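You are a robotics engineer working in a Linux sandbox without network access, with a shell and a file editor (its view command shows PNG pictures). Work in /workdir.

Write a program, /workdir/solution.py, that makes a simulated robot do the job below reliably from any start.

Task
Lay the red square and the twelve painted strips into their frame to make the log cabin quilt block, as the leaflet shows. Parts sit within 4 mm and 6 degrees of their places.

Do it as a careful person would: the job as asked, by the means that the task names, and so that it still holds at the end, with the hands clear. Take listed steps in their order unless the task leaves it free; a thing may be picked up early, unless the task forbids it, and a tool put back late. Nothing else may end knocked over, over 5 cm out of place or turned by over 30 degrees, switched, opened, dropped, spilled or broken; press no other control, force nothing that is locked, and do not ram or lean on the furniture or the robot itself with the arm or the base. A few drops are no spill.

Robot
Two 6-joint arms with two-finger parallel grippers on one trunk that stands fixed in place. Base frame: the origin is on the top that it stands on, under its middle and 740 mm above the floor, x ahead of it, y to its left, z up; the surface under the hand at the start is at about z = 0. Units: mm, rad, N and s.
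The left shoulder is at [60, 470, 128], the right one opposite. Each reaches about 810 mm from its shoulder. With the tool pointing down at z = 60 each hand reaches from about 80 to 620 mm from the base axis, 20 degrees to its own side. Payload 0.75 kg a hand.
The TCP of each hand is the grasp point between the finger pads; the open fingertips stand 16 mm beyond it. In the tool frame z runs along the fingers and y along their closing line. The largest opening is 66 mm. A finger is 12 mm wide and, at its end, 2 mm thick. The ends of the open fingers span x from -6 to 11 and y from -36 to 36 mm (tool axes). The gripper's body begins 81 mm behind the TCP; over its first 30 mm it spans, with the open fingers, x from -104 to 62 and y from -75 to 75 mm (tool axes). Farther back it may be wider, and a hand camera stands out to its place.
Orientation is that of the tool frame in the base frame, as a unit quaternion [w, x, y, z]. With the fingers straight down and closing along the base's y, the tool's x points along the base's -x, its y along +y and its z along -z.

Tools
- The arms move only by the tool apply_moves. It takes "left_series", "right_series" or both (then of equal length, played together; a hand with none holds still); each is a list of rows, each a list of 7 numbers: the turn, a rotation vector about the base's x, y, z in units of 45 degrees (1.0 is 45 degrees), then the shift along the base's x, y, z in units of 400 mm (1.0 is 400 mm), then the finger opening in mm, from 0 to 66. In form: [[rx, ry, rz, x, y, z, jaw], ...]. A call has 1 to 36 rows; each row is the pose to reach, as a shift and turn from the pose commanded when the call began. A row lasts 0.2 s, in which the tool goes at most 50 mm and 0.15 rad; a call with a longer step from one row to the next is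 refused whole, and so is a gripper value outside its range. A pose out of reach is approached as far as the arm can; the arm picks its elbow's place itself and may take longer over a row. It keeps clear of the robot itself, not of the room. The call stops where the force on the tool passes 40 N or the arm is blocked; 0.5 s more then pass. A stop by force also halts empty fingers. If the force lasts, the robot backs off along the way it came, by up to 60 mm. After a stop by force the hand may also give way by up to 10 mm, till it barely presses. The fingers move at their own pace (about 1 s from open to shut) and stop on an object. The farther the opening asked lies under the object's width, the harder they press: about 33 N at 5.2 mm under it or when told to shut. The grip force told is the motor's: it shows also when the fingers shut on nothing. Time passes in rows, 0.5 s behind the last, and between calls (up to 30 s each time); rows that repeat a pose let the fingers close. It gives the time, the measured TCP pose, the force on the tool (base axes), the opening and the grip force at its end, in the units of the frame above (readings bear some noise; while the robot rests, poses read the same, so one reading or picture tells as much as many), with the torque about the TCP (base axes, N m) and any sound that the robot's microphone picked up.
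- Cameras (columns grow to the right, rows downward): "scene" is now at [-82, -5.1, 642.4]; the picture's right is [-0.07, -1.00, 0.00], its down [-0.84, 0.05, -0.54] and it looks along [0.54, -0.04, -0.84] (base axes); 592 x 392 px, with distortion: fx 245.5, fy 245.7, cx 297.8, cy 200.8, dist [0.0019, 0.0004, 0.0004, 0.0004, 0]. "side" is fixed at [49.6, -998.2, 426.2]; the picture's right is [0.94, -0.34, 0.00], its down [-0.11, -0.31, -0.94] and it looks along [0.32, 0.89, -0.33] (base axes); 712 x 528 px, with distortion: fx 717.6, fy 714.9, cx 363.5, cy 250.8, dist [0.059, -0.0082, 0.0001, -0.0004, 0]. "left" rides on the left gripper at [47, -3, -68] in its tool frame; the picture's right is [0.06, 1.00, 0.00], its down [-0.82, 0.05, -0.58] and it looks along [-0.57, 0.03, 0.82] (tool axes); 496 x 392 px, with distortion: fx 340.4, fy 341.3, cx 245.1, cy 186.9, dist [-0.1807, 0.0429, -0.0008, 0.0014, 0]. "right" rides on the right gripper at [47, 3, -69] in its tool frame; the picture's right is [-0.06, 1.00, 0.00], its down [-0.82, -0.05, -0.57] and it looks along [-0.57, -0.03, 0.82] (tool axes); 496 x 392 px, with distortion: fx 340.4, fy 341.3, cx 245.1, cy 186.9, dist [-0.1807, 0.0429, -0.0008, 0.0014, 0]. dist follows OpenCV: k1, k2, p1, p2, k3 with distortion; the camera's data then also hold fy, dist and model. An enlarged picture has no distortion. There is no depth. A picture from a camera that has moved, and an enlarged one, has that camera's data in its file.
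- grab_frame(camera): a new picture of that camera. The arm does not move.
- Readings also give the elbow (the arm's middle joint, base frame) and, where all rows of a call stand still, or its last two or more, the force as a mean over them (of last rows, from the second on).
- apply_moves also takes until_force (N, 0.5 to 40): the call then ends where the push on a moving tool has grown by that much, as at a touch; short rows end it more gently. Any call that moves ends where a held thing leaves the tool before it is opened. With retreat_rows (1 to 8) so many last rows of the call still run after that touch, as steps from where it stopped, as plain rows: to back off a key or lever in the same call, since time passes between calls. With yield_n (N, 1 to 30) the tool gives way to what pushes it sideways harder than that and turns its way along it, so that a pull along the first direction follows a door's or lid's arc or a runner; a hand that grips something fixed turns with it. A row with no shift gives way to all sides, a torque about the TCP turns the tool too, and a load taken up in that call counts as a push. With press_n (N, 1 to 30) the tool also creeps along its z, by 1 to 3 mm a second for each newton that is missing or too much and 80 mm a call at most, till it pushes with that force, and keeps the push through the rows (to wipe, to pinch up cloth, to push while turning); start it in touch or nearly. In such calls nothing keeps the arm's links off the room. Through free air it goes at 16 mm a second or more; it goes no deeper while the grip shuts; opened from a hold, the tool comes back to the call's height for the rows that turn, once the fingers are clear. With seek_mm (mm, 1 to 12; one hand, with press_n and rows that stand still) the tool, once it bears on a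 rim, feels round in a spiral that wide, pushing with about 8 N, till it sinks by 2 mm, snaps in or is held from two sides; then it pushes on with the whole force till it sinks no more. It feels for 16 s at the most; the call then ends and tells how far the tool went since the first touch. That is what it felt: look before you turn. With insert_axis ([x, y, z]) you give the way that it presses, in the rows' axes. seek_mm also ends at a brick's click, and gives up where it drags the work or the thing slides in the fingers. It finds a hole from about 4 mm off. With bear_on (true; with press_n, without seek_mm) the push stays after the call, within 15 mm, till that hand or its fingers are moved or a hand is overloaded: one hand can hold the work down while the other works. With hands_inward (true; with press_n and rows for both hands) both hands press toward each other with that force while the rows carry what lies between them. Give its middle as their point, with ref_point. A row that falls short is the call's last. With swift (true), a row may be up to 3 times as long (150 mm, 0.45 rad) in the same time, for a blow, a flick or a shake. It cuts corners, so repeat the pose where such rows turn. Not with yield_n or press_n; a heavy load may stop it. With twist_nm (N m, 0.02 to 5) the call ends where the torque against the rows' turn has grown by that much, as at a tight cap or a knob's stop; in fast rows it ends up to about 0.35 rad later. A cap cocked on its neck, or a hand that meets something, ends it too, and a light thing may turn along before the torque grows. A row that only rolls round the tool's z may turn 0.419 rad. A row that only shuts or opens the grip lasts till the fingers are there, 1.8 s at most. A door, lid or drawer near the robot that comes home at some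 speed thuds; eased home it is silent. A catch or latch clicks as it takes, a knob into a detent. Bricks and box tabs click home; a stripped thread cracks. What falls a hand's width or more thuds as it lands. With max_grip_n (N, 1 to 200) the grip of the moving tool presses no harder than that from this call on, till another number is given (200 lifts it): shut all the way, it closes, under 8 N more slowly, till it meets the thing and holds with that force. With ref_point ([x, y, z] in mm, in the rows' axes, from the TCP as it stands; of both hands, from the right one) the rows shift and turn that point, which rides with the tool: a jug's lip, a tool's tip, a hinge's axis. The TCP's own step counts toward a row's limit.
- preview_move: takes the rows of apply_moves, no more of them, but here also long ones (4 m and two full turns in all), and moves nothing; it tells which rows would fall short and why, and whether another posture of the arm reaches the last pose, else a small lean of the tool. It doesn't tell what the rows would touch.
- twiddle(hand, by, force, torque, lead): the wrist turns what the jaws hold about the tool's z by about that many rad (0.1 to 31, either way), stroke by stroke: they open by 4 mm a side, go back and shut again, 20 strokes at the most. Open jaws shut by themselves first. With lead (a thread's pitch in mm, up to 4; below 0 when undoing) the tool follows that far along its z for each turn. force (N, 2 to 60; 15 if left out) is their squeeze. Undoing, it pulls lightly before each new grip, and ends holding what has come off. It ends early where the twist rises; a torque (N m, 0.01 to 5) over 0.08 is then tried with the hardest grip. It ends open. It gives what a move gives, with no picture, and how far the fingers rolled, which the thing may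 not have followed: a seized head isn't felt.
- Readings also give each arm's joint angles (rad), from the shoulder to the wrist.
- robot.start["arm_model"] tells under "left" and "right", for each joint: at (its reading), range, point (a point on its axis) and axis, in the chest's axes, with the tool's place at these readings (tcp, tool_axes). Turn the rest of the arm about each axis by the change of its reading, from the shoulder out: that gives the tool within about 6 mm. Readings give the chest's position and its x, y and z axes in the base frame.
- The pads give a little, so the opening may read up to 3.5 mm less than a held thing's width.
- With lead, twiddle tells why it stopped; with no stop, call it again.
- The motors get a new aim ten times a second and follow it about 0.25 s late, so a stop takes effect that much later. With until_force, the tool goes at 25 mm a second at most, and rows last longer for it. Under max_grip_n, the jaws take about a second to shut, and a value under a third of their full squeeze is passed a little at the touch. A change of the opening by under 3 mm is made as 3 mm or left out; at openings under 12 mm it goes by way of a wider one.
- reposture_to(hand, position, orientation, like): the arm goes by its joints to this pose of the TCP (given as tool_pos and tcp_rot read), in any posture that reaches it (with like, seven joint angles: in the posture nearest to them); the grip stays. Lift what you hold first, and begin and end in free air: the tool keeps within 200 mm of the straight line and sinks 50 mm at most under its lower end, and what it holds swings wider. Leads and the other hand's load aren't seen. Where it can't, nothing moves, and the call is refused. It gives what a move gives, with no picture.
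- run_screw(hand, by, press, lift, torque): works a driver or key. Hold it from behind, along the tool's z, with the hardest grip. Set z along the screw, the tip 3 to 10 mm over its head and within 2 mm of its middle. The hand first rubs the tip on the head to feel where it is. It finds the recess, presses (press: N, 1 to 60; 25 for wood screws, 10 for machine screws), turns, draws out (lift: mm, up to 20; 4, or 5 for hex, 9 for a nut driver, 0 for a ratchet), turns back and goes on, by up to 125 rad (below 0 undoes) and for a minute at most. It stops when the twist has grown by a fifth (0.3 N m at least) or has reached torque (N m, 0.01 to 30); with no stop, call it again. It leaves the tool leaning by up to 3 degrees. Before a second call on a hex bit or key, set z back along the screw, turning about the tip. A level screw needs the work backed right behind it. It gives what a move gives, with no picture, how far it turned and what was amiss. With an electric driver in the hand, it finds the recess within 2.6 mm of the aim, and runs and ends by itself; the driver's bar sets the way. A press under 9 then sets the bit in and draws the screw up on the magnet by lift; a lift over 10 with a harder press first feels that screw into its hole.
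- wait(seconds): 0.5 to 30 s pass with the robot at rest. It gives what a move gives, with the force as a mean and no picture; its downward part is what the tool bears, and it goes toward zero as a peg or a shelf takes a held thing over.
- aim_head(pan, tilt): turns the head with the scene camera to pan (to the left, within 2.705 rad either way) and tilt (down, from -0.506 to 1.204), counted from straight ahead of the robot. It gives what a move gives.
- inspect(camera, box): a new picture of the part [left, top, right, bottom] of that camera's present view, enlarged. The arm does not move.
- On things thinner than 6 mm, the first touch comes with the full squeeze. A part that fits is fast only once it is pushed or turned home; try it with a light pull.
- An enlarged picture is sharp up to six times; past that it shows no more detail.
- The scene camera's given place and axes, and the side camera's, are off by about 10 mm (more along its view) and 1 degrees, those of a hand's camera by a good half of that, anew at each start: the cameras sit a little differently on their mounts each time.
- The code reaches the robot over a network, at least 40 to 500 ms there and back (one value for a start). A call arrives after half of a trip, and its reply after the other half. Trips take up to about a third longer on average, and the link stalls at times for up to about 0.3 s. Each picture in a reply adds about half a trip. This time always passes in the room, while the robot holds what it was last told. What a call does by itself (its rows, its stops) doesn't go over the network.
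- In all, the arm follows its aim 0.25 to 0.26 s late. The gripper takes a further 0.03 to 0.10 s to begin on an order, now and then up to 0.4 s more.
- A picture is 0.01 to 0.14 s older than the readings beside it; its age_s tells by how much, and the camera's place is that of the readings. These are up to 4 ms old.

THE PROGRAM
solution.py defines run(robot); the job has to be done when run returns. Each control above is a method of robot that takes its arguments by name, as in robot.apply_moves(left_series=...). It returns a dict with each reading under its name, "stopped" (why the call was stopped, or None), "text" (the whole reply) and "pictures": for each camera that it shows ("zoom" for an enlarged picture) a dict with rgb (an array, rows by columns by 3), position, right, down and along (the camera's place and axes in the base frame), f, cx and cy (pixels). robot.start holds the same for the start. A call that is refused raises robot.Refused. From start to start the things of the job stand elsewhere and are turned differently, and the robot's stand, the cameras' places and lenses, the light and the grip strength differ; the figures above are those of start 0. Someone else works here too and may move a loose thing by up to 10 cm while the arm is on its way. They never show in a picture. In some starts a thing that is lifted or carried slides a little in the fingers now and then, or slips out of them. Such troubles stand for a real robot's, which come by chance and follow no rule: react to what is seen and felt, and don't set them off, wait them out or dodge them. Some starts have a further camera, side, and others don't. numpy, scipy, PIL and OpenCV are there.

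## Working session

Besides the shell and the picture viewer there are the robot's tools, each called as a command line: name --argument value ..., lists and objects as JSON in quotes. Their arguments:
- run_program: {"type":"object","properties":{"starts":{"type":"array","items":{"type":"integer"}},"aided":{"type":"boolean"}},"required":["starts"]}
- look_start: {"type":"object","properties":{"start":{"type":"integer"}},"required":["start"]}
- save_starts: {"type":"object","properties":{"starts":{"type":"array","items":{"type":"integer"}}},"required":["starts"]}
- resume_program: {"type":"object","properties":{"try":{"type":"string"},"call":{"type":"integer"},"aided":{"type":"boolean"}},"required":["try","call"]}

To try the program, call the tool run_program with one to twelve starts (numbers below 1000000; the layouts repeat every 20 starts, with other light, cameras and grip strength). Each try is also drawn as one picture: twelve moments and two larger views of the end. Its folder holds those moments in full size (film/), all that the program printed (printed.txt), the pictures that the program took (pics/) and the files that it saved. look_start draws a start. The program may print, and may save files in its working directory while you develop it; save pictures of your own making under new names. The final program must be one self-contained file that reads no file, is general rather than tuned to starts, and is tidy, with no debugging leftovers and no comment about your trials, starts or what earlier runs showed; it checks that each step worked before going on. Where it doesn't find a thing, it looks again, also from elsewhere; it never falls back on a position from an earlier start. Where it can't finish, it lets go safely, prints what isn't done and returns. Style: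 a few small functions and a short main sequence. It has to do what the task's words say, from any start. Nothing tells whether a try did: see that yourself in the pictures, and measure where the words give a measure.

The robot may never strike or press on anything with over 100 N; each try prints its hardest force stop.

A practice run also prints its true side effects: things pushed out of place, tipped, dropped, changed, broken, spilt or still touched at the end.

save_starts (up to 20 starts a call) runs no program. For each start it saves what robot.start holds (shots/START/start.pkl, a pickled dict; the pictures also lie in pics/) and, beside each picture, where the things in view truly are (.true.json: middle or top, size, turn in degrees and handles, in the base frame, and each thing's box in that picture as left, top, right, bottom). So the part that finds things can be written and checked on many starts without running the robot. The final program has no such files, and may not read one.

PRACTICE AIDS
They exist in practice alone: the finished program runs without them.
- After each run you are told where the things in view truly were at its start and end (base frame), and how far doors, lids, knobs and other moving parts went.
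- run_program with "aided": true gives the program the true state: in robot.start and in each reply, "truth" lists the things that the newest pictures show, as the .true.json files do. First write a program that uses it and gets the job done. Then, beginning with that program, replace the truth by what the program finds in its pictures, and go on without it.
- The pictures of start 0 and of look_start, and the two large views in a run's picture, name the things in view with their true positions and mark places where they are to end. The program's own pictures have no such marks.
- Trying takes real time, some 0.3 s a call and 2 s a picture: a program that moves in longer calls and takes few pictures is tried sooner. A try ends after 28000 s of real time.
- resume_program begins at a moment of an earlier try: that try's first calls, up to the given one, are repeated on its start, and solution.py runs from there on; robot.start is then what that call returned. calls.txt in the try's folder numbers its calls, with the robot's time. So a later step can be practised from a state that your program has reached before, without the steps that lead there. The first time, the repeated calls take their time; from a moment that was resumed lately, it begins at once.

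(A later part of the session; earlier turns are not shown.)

```bash
cd /workdir; ls; ls dev runs; wc -l src/main.py; sed -n 1,330p src/main.py
```

```text
all.txt
dev
pics
runs
shots
solution.py
src
start0
dev:
a1.py
a2.py
arm1.py
build.sh
c1.py
c2.py
c3.py
c4.py
c5.py
col1.py
d1.py
dbg.py
e1.py
e2.py
e3.py
e4.py
fitframe.py
lib0.py
main_009.py
replay.py
res_005_start0.pkl
res_005_start13.pkl
s1.py
sheet.py
sol009.py
t1.py
t2.py
t3.py
t4.py
t5.py
t6.py
t7.py
t8.py
t9.py
vis0.py
wrap.py

runs:
002_start0
003_start0
004_start0
005_start0
005_start13
006_start0
006_start13
007_start101
007_start103
007_start105
007_start106
007_start107
007_start108
007_start109
007_start110
007_start111
007_start115
007_start117
007_start119
008_start0
009_start0
010_start0
010_start13
011_start20
011_start33
952 src/main.py
"""Lays the red square and the twelve strips into their frame as a log cabin block.

The scene camera finds the parts. The hand cameras measure them closely and calibrate the arms on the way.
Each strip is held by its upper edge, lowered beside its place, slid up to the block and let go.
Poses are 4 x 4 matrices in the base frame; units are mm and rad.
"""
from itertools import combinations, product

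import cv2
import numpy as np
from scipy.linalg import block_diag
from scipy.spatial import ConvexHull

DEG = np.pi / 180
WIDE, THICK = 22, 15                    # cross-section of a strip
TABLE, BOARD, FLOOR = 0, 13, 24         # heights of the table, the board and the frame's floor
RIM = 8                                 # the frame's wall above its floor
DEPTH = 7                               # how far the fingertips reach down a part's sides
CRUISE = 75                             # height of the fingertips on the way

RED, CREAM, TEAL, YELLOW, BLUE, PINK, PURPLE, BROWN, BLACK, GREY = range(1, 11)
HSV_RANGES = {                          # in a picture balanced so that the board is grey 150
    GREY: ((0, 360), (0, .1), (88, 190)),
    BLACK: ((0, 360), (0, .3), (0, 88)),
    BROWN: ((352, 392), (.17, .75), (25, 165)),
    CREAM: ((0, 360), (0, .13), (198, 999)),
    RED: ((338, 364), (.48, 1), (45, 999)),
    PINK: ((288, 338), (.12, .7), (60, 999)),
    PURPLE: ((238, 288), (.17, 1), (35, 999)),
    BLUE: ((204, 238), (.32, 1), (45, 999)),
    TEAL: ((165, 204), (.32, 1), (40, 999)),
    YELLOW: ((44, 70), (.4, 1), (70, 999))}


class Setback(Exception):
    """A step did not work; the scene has to be looked at anew."""


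# ---------------------------------------------------------------- geometry

def pose(shift=(0, 0, 0), turn=(0, 0, 0)):
    T = np.eye(4)
    T[:3, :3] = cv2.Rodrigues(np.array(turn, float))[0]
    T[:3, 3] = shift
    return T


def spin(angle):
    return pose(turn=(0, 0, angle))


def inv(T):
    return np.linalg.inv(T)


def apply(T, X):
    return X @ T[:3, :3].T + T[:3, 3]


def moved(T, step):
    """T shifted by step[:3] and turned about its own origin by step[3:], in base axes."""
    out = pose(T[:3, 3] + step[:3], step[3:])
    out[:3, :3] = out[:3, :3] @ T[:3, :3]
    return out


def between(A, B):
    """The step that moves pose A to pose B."""
    return np.concatenate([B[:3, 3] - A[:3, 3], cv2.Rodrigues(B[:3, :3] @ A[:3, :3].T)[0].ravel()])


def at_height(T, z):
    return pose((0, 0, z - T[2, 3])) @ T


def heading(T):
    return np.arctan2(T[1, 0], T[0, 0])


def unit(v):
    return v / np.linalg.norm(v, axis=-1, keepdims=True)


def slack(across, turn, up=0, tilt=0):
    """How far a pose may be off, in mm and degrees."""
    return np.array([across, across, up, tilt * DEG, tilt * DEG, turn * DEG])


class Solid:
    """A convex body with points along its longer edges."""

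    def __init__(self, corners, spacing=3, shortest=3):
        self.corners = corners = np.array(corners, float)
        self.planes = np.unique(ConvexHull(corners).equations.round(5) + 0, axis=0)
        touches = abs(corners @ self.planes[:, :3].T + self.planes[:, 3]) < .02
        rows = []
        for f, g in combinations(range(len(self.planes)), 2):
            ends = corners[touches[:, f] & touches[:, g]]
            if len(ends) == 2 and (length := np.linalg.norm(ends[1] - ends[0])) > shortest:
                along = (ends[1] - ends[0]) / length
                rows += [[*(ends[0] + s * along), *along, f, g]
                         for s in np.linspace(1.5, length - 1.5, int(length / spacing) + 1)]
        rows = np.array(rows)
        self.points, self.along, self.faces = rows[:, :3], rows[:, 3:6], rows[:, 6:].astype(int)

    def entry(self, eye, X):
        """Where the rays from the eye (0) through the points X (1) enter the body."""
        start = self.planes[:, :3] @ eye + self.planes[:, 3]
        slope = (X - eye) @ self.planes[:, :3].T
        t = -start / np.where(abs(slope) < 1e-9, 1e-9, slope)
        enter, leave = np.where(slope < 0, t, 0).max(1), np.where(slope >= 0, t, np.inf).min(1)
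        return np.where(enter < leave, enter, np.inf)


class Thing:
    """A painted thing with its pose T (None while unknown) and the share of its edges that a picture bore out."""

    def __init__(self, name, colour, solids, T=None):
        self.name, self.colour, self.solids, self.T = name, colour, solids, T
        self.slack, self.match, self.seen = slack(0, 0), 0, 0

    def corners(self, T=None):
        return apply(self.T if T is None else T, np.concatenate([s.corners for s in self.solids]))


class Piece(Thing):
    """A part of the block; place is its pose in the frame, with x along it and y away from the middle."""

    def __init__(self, name, colour, size, place):
        self.size, self.place, self.laid = np.array([*size, THICK]), place, False
        half = self.size / 2 - .3
        super().__init__(name, colour, [Solid(list(product(*zip(-half, half))))])

    def flat(self):
        return abs(self.T[2, :3]).argmax() == 2

    def stance(self):
        """Axes on the piece with z up and y between the faces to hold it by, and its size along them."""
        up = abs(self.T[2, :3]).argmax()
        y, z = np.eye(3)[1 if up == 2 else 2], np.eye(3)[up] * np.sign(self.T[2, up])
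        axes = np.transpose([np.cross(y, z), y, z])
        return block_diag(axes, 1), self.size @ abs(axes)

    def turns(self):
        """The turns about the upright after which it looks the same."""
        axes, size = self.stance()
        return [axes @ spin(k * np.pi / 2) @ axes.T for k in ((0, 1, 2, 3) if size[0] == size[1] else (0, 2))]


def make_pieces():
    """The leaflet's order: the square, then round it by the right, far, left and near side."""
    pieces = [Piece('red square', RED, (2 * WIDE, 2 * WIDE), pose((0, 0, THICK / 2)))]
    low, high = np.full(2, -WIDE), np.full(2, WIDE)
    paints = dict(cream=CREAM, teal=TEAL, yellow=YELLOW, blue=BLUE, pink=PINK, purple=PURPLE)
    for k, (paint, kind) in enumerate(product(paints, ('short', 'long'))):
        out = np.array([(0, -1), (1, 0), (0, 1), (-1, 0)][k % 4])
        middle = (low + high + out * (high - low + WIDE)) / 2
        place = pose((*middle, THICK / 2), (0, 0, np.arctan2(-out[0], out[1])))
        pieces.append(Piece(f'{kind} {paint} strip', paints[paint], ((high - low) @ abs(out[::-1]), WIDE), place))
        low, high = low + WIDE * np.minimum(out, 0), high + WIDE * np.maximum(out, 0)
    return pieces


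def make_frame():
    """Four mitred bars with a chamfer on the inside; the origin is the middle of the floor."""
    profile = (88.5, 0), (88.5, RIM - 2), (90.5, RIM), (104.5, RIM), (104.5, 0)
    bar = np.array([(r, side * r, z) for r, z in profile for side in (1, -1)])
    return Thing('frame', BROWN, [Solid(apply(spin(k * np.pi / 2), bar), 4, 100) for k in range(4)])


def make_fingers(opening):
    """The outline of the fingers' ends; the origin lies between their tips."""
    wedge = [(x, y, 0) for x in (-4.5, 4.5) for y in (0, 5)] + [(x, y, -18) for x in (-11.1, 8.2) for y in (1.9, 12.7)]
    wedge = np.add(wedge, (0, opening / 2, 0))
    return Thing('fingers', BLACK, [Solid(wedge * (1, side, 1), .7, 6) for side in (1, -1)], np.eye(4))


# ---------------------------------------------------------------- pictures

class View:
    """A picture with its camera's pose T and a colour label for each pixel."""

    def __init__(self, picture, grey=None):
        self.f = np.array([picture['f'], picture.get('fy', picture['f'])])
        self.centre = np.array([picture['cx'], picture['cy']])
        self.dist = picture.get('dist', np.zeros(5))
        axes = np.transpose([picture['right'], picture['down'], picture['along']])
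        self.T = pose(picture['position'], cv2.Rodrigues(axes)[0])
        self.raw = cv2.GaussianBlur(picture['rgb'].astype(np.float32), (0, 0), .7)
        self.size = np.array(self.raw.shape[1::-1])
        self.grey = self.board_colour() if grey is None else grey
        rgb = self.raw * (150 / self.grey).astype(np.float32)
        self.rgb = np.where(self.raw > 248, rgb.max(2, keepdims=True), rgb)
        self.label = self.classify()
        self.shaded = []

    def board_colour(self):
        """The commonest tint on the board."""
        uv = self.project(np.array(list(product(range(205, 550, 5), range(-420, 320, 5), [BOARD]))))
        u, v = uv[self.inside(uv)].astype(int).T
        rgb = self.raw[v, u]
        rgb = rgb[rgb.sum(1) > .6 * np.percentile(rgb.sum(1), 70)]
        tint = rgb / rgb.sum(1, keepdims=True)
        for _ in range(3):
            away = np.linalg.norm(tint - np.median(tint, 0), axis=1)
            rgb, tint = (a[away < np.percentile(away, 75)] for a in (rgb, tint))
        return np.median(rgb, 0)

    def classify(self):
        hue, sat, val = cv2.split(cv2.cvtColor(self.rgb, cv2.COLOR_RGB2HSV))
        label = np.zeros(hue.shape, np.uint8)
        for colour, (h, s, v) in HSV_RANGES.items():
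            label[((hue - h[0]) % 360 <= h[1] - h[0]) & (s[0] <= sat) & (sat <= s[1]) & (v[0] <= val) & (val <= v[1])] = colour
        black = (label == BLACK).astype(np.uint8)
        robot = cv2.dilate(cv2.morphologyEx(black, cv2.MORPH_OPEN, np.ones((13, 13))), np.ones((17, 17)))
        return np.where(black > robot, 0, label)

    def project(self, X):
        X = (X - self.T[:3, 3]) @ self.T[:3, :3]
        x, y = np.clip(X[..., :2] / np.maximum(X[..., 2:], 1), -1.6, 1.6).T
        k1, k2, p1, p2, _ = self.dist
        r = x * x + y * y
        gain = 1 + k1 * r + k2 * r * r
        bent = x * gain + 2 * p1 * x * y + p2 * (r + 2 * x * x), y * gain + p1 * (r + 2 * y * y) + 2 * p2 * x * y
        return np.array(bent).T * self.f + self.centre

    def inside(self, uv, margin=1):
        return ((uv >= margin) & (uv <= self.size - 1 - margin)).all(-1)

    def labels(self, uv):
        u, v = np.moveaxis(np.clip(uv.round().astype(int), 0, self.size - 1), -1, 0)
        return self.label[v, u]

    def colours(self, uv):
        return cv2.remap(self.rgb, uv.astype(np.float32), None, cv2.INTER_LINEAR, borderMode=cv2.BORDER_REPLICATE)

    def shows(self, thing):
        return any(self.inside(self.project(apply(thing.T, s.points)), 4).any() for s in thing.solids)

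    def cover(self, thing):
        """The pixels within the thing's outline."""
        uv = self.project(apply(thing.T, np.concatenate([s.points for s in thing.solids])))
        return cv2.fillConvexPoly(np.zeros_like(self.label), cv2.convexHull(uv.round().astype(np.int32)), 1) > 0

    def shade(self, thing):
        """Takes grey on this thing for cream in the shade."""
        self.label[self.cover(thing) & (self.label == GREY)] = CREAM
        self.shaded.append(thing)

    def loses_sides(self, thing):
        """Whether the thing's sides look like the board."""
        return thing.colour == CREAM and all(abs(apply(inv(t.T), thing.T[:3, 3])).max() > 88 for t in self.shaded)


def first_hit(things, eye, X):
    """For each ray from the eye through X: which thing it meets first (-1 for none), and where."""
    nearest, who = np.full(len(X), np.inf), np.full(len(X), -1)
    for i, thing in enumerate(things):
        back = inv(thing.T)
        for solid in thing.solids:
            t = solid.entry(apply(back, eye), apply(back, X))
            who[t < nearest] = i
            nearest = np.minimum(nearest, t)
    return who, nearest


def outline(view, thing):
    """Points on a thing's silhouette and round its top: place, direction, way outward, whether on the top."""
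    rows = []
    for solid in thing.solids:
        X, along = apply(thing.T, solid.points), solid.along @ thing.T[:3, :3].T
        normals = solid.planes[solid.faces, :3] @ thing.T[:3, :3].T
        sight = unit(X - view.T[:3, 3])
        facing = (normals * sight[:, None]).sum(2) < 0
        top = facing & (normals[..., 2] > .72) & (thing.colour < BROWN)
        keep = (top.any(1) | ((facing.sum(1) == 1) & (not view.loses_sides(thing)))) & view.inside(view.project(X), 4)
        own = np.where(top.any(1), top.argmax(1), facing.argmax(1))
        face, other = normals[np.arange(len(X)), own], normals[np.arange(len(X)), 1 - own]
        leaving = other - face * (other * face).sum(1, keepdims=True)
        out = unit(np.cross(along, sight))
        out *= np.sign((out * leaving).sum(1, keepdims=True))
        rows.append(np.c_[X, along, out, top.any(1)][keep])
    return np.concatenate(rows)


def expected_edges(view, things, others, fine):
    """The outline points that nothing hides: owner, outline row, and whether the same paint goes on beyond."""
    eye, everything = view.T[:3, 3], things + others
    parts = [outline(view, thing) for thing in things]
    owner, rows = np.repeat(range(len(parts)), [len(p) for p in parts]), np.concatenate(parts)
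    paint = np.array([thing.colour for thing in everything] + [0])
    X = rows[:, :3]
    pixel = rows[:, 6:9] * np.linalg.norm(X - eye, axis=1, keepdims=True) / view.f[0]
    who, where = (a.reshape(3, -1) for a in first_hit(everything, eye, np.r_[X + 2 * pixel, X - 2 * pixel, X + .01 * pixel]))
    crease = paint[who[0]] == paint[owner]
    crease &= ~np.array([view.loses_sides(thing) for thing in things])[owner]
    keep = (who[1] == owner) & (where[2] > .995) & (~crease | ((rows[:, 9] > 0) & fine))
    return owner[keep], rows[keep], crease[keep]


def step_along(view, line, tangent, colour, crease, s):
    """Where, at the places s on each line, the paint ends, and how clearly."""
    rgb = sum(view.colours(line + k * tangent[:, None]) for k in (-1.5, 0, 1.5)) / 3
    label, count = view.labels(line), len(s) - 16

    def at(a, k):
        return a[:, 8 + k:8 + k + count]

    before, here, after = (np.linalg.norm(at(rgb, k + 2) - at(rgb, k - 2), axis=2) for k in (-1, 0, 1))
    ok = (here >= before) & (here > after) & (here > 10) & (at(label, -4) == colour) & view.inside(at(line, 0), 3)
    ok &= crease | (at(label, 4) != colour) | (at(label, 8) != colour)
    ok &= (colour == BLACK) | ((at(label, 4) != BLACK) & (at(label, 6) != BLACK))
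    score = ok * np.minimum(here, 60) * np.exp(-(s[8:-8] / s[-9]) ** 2)
    i, best = np.arange(len(line)), score.argmax(1)
    before, here, after, found = before[i, best], here[i, best], after[i, best], score[i, best] > 0
    offset = s[8 + best] + .25 * (after - before) / np.maximum(2 * here - after - before, 1e-6)
    return found * offset, found * np.minimum(here / 30, 1)


def find_edges(view, things, others, reach):
    """Seeks each expected edge point within reach (px): owner, place, px per mm across the edge, offset, weight."""
    owner, rows, crease = expected_edges(view, things, others, reach <= 4)
    X = rows[:, :3]
    if not len(X):
        return owner, X, X, X[:, 0], X[:, 0]
    uv, colour = view.project(X), np.array([thing.colour for thing in things])[owner]
    slope = np.stack([view.project(X + .1 * axis) - uv for axis in np.eye(3)], 2) / .1
    tangent = unit(np.einsum('nij,nj->ni', slope, rows[:, 3:6]))
    normal = tangent[:, ::-1] * (1, -1)
    normal *= np.sign(np.einsum('ni,nij,nj->n', normal, slope, rows[:, 6:9]))[:, None]
```

```bash
cd /workdir; sed -n 330,640p src/main.py
```

```text
    normal *= np.sign(np.einsum('ni,nij,nj->n', normal, slope, rows[:, 6:9]))[:, None]
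    s = np.arange(-reach - 4, reach + 4.1, .5)
    offset, weight = step_along(view, uv[:, None] + s[:, None] * normal[:, None], tangent, colour[:, None], crease[:, None], s)
    hidden = (view.labels(uv - 3 * normal) == BLACK) | (view.labels(uv + 3 * normal) == BLACK)
    keep = (weight > 0) | ~hidden | (colour == BLACK)
    return [a[keep] for a in (owner, X, np.einsum('ni,nij->nj', normal, slope), offset, weight)]


def fit(view, things, reaches, others=(), camera=np.zeros((6, 6))):
    """Moves the things (within their slack) and the camera (within that covariance) onto the picture's edges.

    The others only hide edges. Returns the camera's remaining covariance.
    """
    root = block_diag(*[np.diag(t.slack + 1e-7) for t in things], np.linalg.cholesky(camera + 1e-14 * np.eye(6)))
    movers = things + [view]
    priors = [m.T for m in movers]
    for reach in reaches:
        owner, X, slope, offset, weight = find_edges(view, things, list(others), reach)
        origins = np.array([m.T[:3, 3] for m in movers])
        J = np.zeros((len(X), len(movers), 6))
        J[np.arange(len(X)), owner] = np.c_[slope, np.cross(X - origins[owner], slope)]
        J[:, -1] = -np.c_[slope, np.cross(X - origins[-1], slope)]
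        J = J.reshape(len(X), len(root)) @ root
        away = np.linalg.solve(root, np.concatenate([between(T, m.T) for T, m in zip(priors, movers)]))
        step = np.zeros(len(root))
        for scale in (reach, reach / 2, reach / 4, reach / 4):
            trust = weight / (1 + ((offset - J @ step) / scale) ** 2) / 4
            H = J.T * trust @ J + np.eye(len(root))
            step = np.linalg.solve(H, J.T @ (trust * offset) - away)
        for mover, part in zip(movers, (root @ step).reshape(-1, 6)):
            mover.T = moved(mover.T, part)
    good = (weight > 0) & (abs(offset - J @ step) < .8 + .35 * np.linalg.norm(slope, axis=1))
    for i, thing in enumerate(things):
        thing.seen = good[owner == i].sum()
        thing.match = thing.seen / max(1, (owner == i).sum())
    return (root @ np.linalg.solve(H, root.T))[-6:, -6:]


def swing(view, things, span=54):
    """Turns a poorly known camera until the things roughly cover their colours in the picture."""
    solids = [(t, s, s.corners.mean(0)) for t in things for s in t.solids]
    X = np.concatenate([apply(t.T, middle + .8 * (s.points[::5] - middle)) for t, s, middle in solids])
    colour = np.concatenate([np.full(len(s.points[::5]), t.colour) for t, s, _ in solids])
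    near = view.inside(view.project(X), -span)
    uv, colour = view.project(X[near]) - view.centre, colour[near]
    shifts = np.array(list(product(range(-span, span + 1, 3), repeat=2)))
    best = (-np.inf,)
    for roll, zoom in product(np.arange(-8, 9, 2) * DEG, (.92, 1, 1.08)):
        spun = zoom * uv @ spin(roll)[:2, :2].T + view.centre + shifts[:, None]
        seen = view.labels(spun)
        score = (view.inside(spun) * np.where(seen == colour, 1, np.where(seen == BLACK, 0, -.5))).sum(1)
        best = max(best, (score.max(), roll, zoom, *shifts[score.argmax()]))
    _, roll, zoom, du, dv = best
    depth = np.median(np.linalg.norm(X[near] - view.T[:3, 3], axis=1))
    view.T = view.T @ pose((0, 0, depth * (1 - 1 / zoom)), (dv / view.f[0], -du / view.f[0], -roll))


def search(views, thing, others):
    """Lays the thing's shape on its colour as seen from above; yields the likeliest flat poses."""
    level = FLOOR + 5 if thing.colour == BROWN else BOARD + (THICK if thing.colour == CREAM else THICK / 2)
    grid = np.moveaxis(np.mgrid[40:590:2, -660:560:2, level:level + 1][..., 0], 0, -1)
    paint = np.zeros(grid.shape[:2], np.float32)
    for view in views:
        uv = view.project(grid)
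        hits = view.inside(uv) & (view.labels(uv) == thing.colour)
        hits[hits] = first_hit([t for t in others if t.colour == thing.colour], view.T[:3, 3], grid[hits])[0] < 0
        paint[hits] = 1
    paint, scores = cv2.GaussianBlur(paint, (0, 0), 2), []
    angles = np.arange(0, 90 if thing.colour in (RED, BROWN) else 180, 4) * DEG - np.pi / 4
    for angle in angles:
        shape = np.zeros((171, 171), np.float32)
        for solid in thing.solids:
            corners = apply(spin(angle), solid.corners)[:, 1::-1] / 2 + 85
            cv2.fillConvexPoly(shape, cv2.convexHull(corners.round().astype(np.int32)), 1)
        halo = cv2.dilate(shape, np.ones((15, 15))) - cv2.dilate(shape, np.ones((9, 9)))
        scores.append(cv2.filter2D(paint, -1, shape / shape.sum() - halo / halo.sum(), borderType=cv2.BORDER_CONSTANT))
    best, turn = np.max(scores, 0), np.argmax(scores, 0)
    for _ in range(3):
        _, score, _, (j, i) = cv2.minMaxLoc(best)
        if score > .25:
            yield pose(grid[i, j], (0, 0, angles[turn[i, j]]))
        cv2.circle(best, (j, i), 20, 0, -1)


def ground(view, piece, frame):
    """The height of the surface under a piece: the frame's floor, else the board if there is grey round it."""
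    if abs(apply(inv(frame.T), piece.T[:3, 3])[:2]).max() < 88:
        return FLOOR
    ring = apply(piece.T, (piece.size / 2 + (15, 15, 0)) * list(product((-1, -.5, 0, .5, 1), (-1, 1), [-1])))
    return BOARD if (view.labels(view.project(ring)) == GREY).sum() >= 2 else TABLE


def pin_down(view, piece, others, reach):
    """Finds how a piece lies near its supposed pose: flat, tilted or on edge. The frame is first of the others."""
    eye, supposed = view.T[:3, 3], piece.T

    def at_level(z):
        ray = piece.T[:3, 3] - eye
        return moved(piece.T, np.r_[ray * (z - piece.corners()[:, 2].min()) / ray[2], 0, 0, 0])

    level = ground(view, piece, others[0])
    piece.T = pose(supposed[:3, 3], (0, 0, heading(supposed)))
    flat = at_level(level + .3)
    tilts = (0, 0), (25, 0), (-25, 0), (0, 20), (0, -20), (60, 0), (-60, 0), (90, 0), (0, 90)
    guesses = [(flat, slack(8, 8), .1), (supposed, slack(8, 8, 8, 8), 0)]
    guesses += [(flat @ pose(turn=(roll * DEG, pitch * DEG, 0)), slack(8, 8, 8, 8), 0) for roll, pitch in tilts]
    results = []
    for piece.T, piece.slack, bonus in guesses:
        fit(view, [piece], (reach, reach / 2, 4, 2.5, 2.5), others)
        results.append((piece.match + bonus, piece.match, piece.seen, piece.T, piece.slack / 3))
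        if piece.match + bonus > .97:
            break
    _, piece.match, piece.seen, piece.T, piece.slack = max(results, key=lambda result: result[0])
    levels = (FLOOR, FLOOR + RIM, FLOOR + THICK) if level == FLOOR else (TABLE, BOARD)
    piece.T = at_level(min(levels, key=lambda z: abs(z - piece.corners()[:, 2].min())) + .3)
    return piece.match > .6 and piece.seen > 15


# ---------------------------------------------------------------- arms

class Arm:
    """An arm that is moved by its true fingertip pose: it makes up for joint friction and calibrates itself."""

    JOINTS = [0, 1, 3, 4, 5, 6]
    FINEST = np.array([1.6, 2.2, 3, 1.5, 1.5, 4]) / 1000        # the least step worth asking of a joint

    def __init__(self, robot, hand):
        self.robot, self.hand, self.side = robot, hand, 1 if hand == 'left' else -1
        model, chest = robot.start['arm_model'][hand], np.array(robot.start['chest position'])
        self.zero, axes, self.limits, points = (np.array(model[k])[self.JOINTS] for k in ('at', 'axis', 'range', 'point'))
        self.axes, self.points = unit(axes), points + chest
        self.tool = pose(model['tcp'] + chest, cv2.Rodrigues(np.transpose(model['tool_axes']))[0])
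        self.read(robot.start)
        self.bias, self.way, self.aim, self.aim_known = np.zeros(6), np.zeros(6), self.q - self.lag(self.q, 0), False
        self.jaw, self.held, self.hold, self.parked = 66, None, None, False
        self.offsets, self.base, self.tip, self.fix = np.zeros(6), np.eye(4), pose((3.5, 0, 17)), np.zeros(6)
        self.doubt = np.diag(np.r_[np.full(6, .04), slack(10, 1, 3, .3), slack(2, .5, 2, .5)] ** 2)
        self.find_mount()

    def find_mount(self):
        """Measures from the fingers' outline where the camera sits."""
        view = View(self.robot.start['pictures'][self.hand])
        view.T = inv(self.where()) @ view.T
        fit(view, [make_fingers(self.width)], (45, 25, 12, 6, 3, 2.5), camera=np.diag(slack(8, .3, 8, .3) ** 2))
        self.mount, self.grey = view.T, view.grey

    def forward(self, q):
        """The tool's pose at these joint angles, and its Jacobian."""
        T, axes, points = np.eye(4), [], []
        for axis, point, angle in zip(self.axes, self.points, q - self.zero):
            axes.append(T[:3, :3] @ axis)
            points.append(apply(T, point))
            turn = pose(turn=axis * angle)
            turn[:3, 3] = point - apply(turn, point)
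            T = T @ turn
        T = T @ self.tool
        return T, np.c_[np.cross(axes, T[:3, 3] - points), axes].T

    def inverse(self, goal, q):
        for _ in range(15):
            T, J = self.forward(q)
            step = np.linalg.solve(J, between(T, goal))
            q = q + step / max(1, abs(step).max() / .4)
            q[2] = max(q[2], .1)
            if abs(step).max() < 1e-4:
                break
        return q

    def where(self):
        """The true pose of the fingertips."""
        return moved(self.base @ self.forward(self.q + self.offsets)[0] @ self.tip, self.fix)

    def joints_for(self, T):
        """The joint readings that put the fingertips at T."""
        goal = inv(self.base) @ moved(T, -self.fix) @ inv(self.tip)
        x, y, _ = goal[:3, 3] - self.points[0]
        waist = -self.side * np.arctan2(y, x)
        roll = waist + self.side * np.arctan2(-T[0, 1], T[1, 1])
        q = self.inverse(goal, np.array([waist, .3, 1.2, 0, 1.5, roll])) - self.offsets
        q[5] = (q[5] + np.pi) % (2 * np.pi) - np.pi
        return q

    def strain(self, T):
        """How awkward it is to work at T and above it; infinite out of reach or too near the things behind the board."""
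        body = apply(T, np.array(list(product((-108, 60), (-75, 75), (-98, -128)))))
        if (body[:, 0] > 585 + .7 * body[:, 2]).any() or body[:, 2].min() < 20:
            return np.inf
        if np.linalg.norm(apply(T, np.array([0, 0, -217])) - self.points[1]) > 610:
            return np.inf
        low, high = self.joints_for(T), self.joints_for(at_height(T, CRUISE))
        if low[2] < .4 or high[2] < .25 or low[4] < .4 or (abs(low - self.limits.mean(1)) > np.ptp(self.limits, axis=1) / 2 - .15).any():
            return np.inf
        return 8 * max(0, .7 - low[2]) + .1 * abs(low[5])

    def lag(self, q, way):
        """How far weight and friction keep the joints from their aims when they arrive at q, turning this way."""
        sag = .042 * np.linalg.norm((self.forward(q)[0][:3, 3] - self.points[1])[:2])
        return (np.array([0, sag, 8.5, 0, 1, 0]) - way * np.array([6.2, 4.5 + .4 * sag, 7, 2.5, 2.2, 5])) / 1000

    def read(self, reply):
        w, *xyz = reply[self.hand + '_tcp_rot']
        T = pose(reply[self.hand + '_tool_pos'], unit(np.array(xyz)) * 2 * np.arctan2(np.linalg.norm(xyz), w))
        self.q = self.inverse(T, np.array(reply[self.hand + '_joint angles'])[self.JOINTS])
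        self.width, self.borne = reply[self.hand + '_width'], reply[self.hand + '_wrist_force'][2]

    def play(self, aims):
        """Sends joint aims as rows; a stop is a setback."""
        poses = [self.forward(self.aim)[0]]
        for aim in aims:
            step = between(poses[-1], self.forward(aim)[0])
            count = int(max(np.linalg.norm(step[:3]) / 48, np.linalg.norm(step[3:]) / .144)) + 1
            poses += [moved(poses[-1], step * k / count) for k in range(1, count + 1)]
        for first in range(0, len(poses) - 1, 36):
            steps = [between(poses[first], T) for T in poses[first + 1:first + 37]]
            rows = [np.r_[step[3:] / (45 * DEG), step[:3] / 400, self.jaw].tolist() for step in steps]
            reply = self.robot.apply_moves(**{self.hand + '_series': rows})
            self.read(reply)
            if reply['stopped']:
                self.aim, self.aim_known = self.q - self.lag(self.q, 0), False
                raise Setback(f'the {self.hand} arm stopped: {reply["stopped"]}')
        self.aim = aims[-1]

    def line_to(self, goal):
        """Joint angles along a straight line with a soft start and end."""
        (T, J), end = self.forward(self.q), self.forward(goal)[0][:3, 3]
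        start, change = T[:3, 3], goal - self.q
        length, turn = np.linalg.norm(end - start), max(np.linalg.norm(J[3:] @ change), .7 * abs(change).max())
        count, path = int(max(length / 27, turn / .08, np.sqrt(length / 2))) + 2, [self.q]
        for share in (1 - np.cos(np.linspace(0, np.pi, count + 1)[1:])) / 2:
            q = self.q + share * change
            T = self.forward(q)[0]
            T[:3, 3] = start + share * (end - start)
            path.append(self.inverse(T, q))

    def step_to(self, goal):
        """One move, with each joint's aim led by its lag; the wrist makes up for joints that stay."""
        J = self.forward(goal)[1] * np.array([1, 1, 1, 120, 120, 120])[:, None]
        rest = np.where(abs(goal - self.q) < self.FINEST, goal - self.q, 0)
        goal = goal - rest
        goal[3:5] += np.linalg.lstsq(J[:, 3:5], J @ rest, rcond=None)[0]
        path = self.line_to(goal)
        apart = abs(goal - path) > self.FINEST
        active, last = apart.any(0), len(path) - 1 - apart[::-1].argmax(0)
        way = np.where(active, np.sign(goal - path[last, range(6)]), self.way)
        self.bias, self.way = self.bias * np.where((way == self.way) & (abs(goal - path[0]) < .03), 1, .3), way
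        aims = np.where(active, [q - self.lag(q, way) - self.bias for q in path[1:]], self.aim)
        self.play([*aims, aims[-1]])
        self.bias = np.clip(self.bias + active * .6 * (self.q - goal), -.012, .012)

    def move(self, T, within=None, tries=5):
        """Goes to T; with a tolerance, corrects until the fingertips are that near. Returns what is left of the way."""
        goal, self.parked = self.joints_for(T), False
        if goal[2] <= .1:
            raise Setback(f'the {self.hand} arm does not reach that far')
        for _ in range(tries if within else 1):
            self.step_to(goal)
            error = between(self.where(), T)
            if within and (np.linalg.norm(error * (1, 1, .7, 40, 40, 60)) < within or self.borne > 10):
                break
        return error[:3]

    def set_jaw(self, opening):
        self.jaw = opening
        self.play([self.aim] * 2)

    def rise(self):
        if self.where()[2, 3] < CRUISE - 10:
            self.move(at_height(self.where(), CRUISE))

    def park(self):
        """Goes out of the way, where a move to a given pose also tells what the motors aim at."""
        if self.parked:
            return
        spot = pose((300, 440 * self.side, 170), (0, np.pi, 0))
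        self.rise()
        self.move(spot)
        if not self.aim_known:
            self.read(self.robot.reposture_to(hand=self.hand, position=spot[:3, 3].tolist(), orientation=[0, 0, 1, 0],
                                              like=np.insert(self.q, 2, 0).tolist()))
            self.aim, self.aim_known, self.bias = self.inverse(spot, self.q), True, np.zeros(6)
        self.parked = True

    def view(self):
        view = View(self.robot.grab_frame(camera=self.hand)['pictures'][self.hand], self.grey)
        view.T = self.where() @ self.mount
        return view

    def sensitivity(self):
        """How the camera's pose changes with the joint offsets, the base and the tip."""
        def shifted(point):
            return np.block([[np.eye(3), np.cross(point - camera, np.eye(3)).T], [np.zeros((3, 3)), np.eye(3)]])

        tip, (tool, J) = self.where(), self.forward(self.q + self.offsets)
        camera = (tip @ self.mount)[:3, 3]
        return np.c_[shifted(tool[:3, 3]) @ J, shifted(np.zeros(3)), shifted(tip[:3, 3]) @ np.kron(np.eye(2), tip[:3, :3])]

    def sight(self, view, things):
        """Fits the picture to the things and learns from it where the arm truly is (a Kalman update)."""
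        self.fix, G = np.zeros(6), self.sensitivity()
        prior = G @ self.doubt @ G.T + np.diag(slack(.6, .25, .6, .25) ** 2)
        view.T = expected = self.where() @ self.mount
        if np.trace(prior[:3, :3]) > 15 ** 2:
            swing(view, things)
        things = [thing for thing in things if view.shows(thing)]
        if not things:
            return False
        before = [thing.T for thing in things]
        left = fit(view, things, (18, 10, 6, 4, 2.5, 2.5), camera=prior)
        for thing, T in zip(things, before):
            if thing.match < .5:
```

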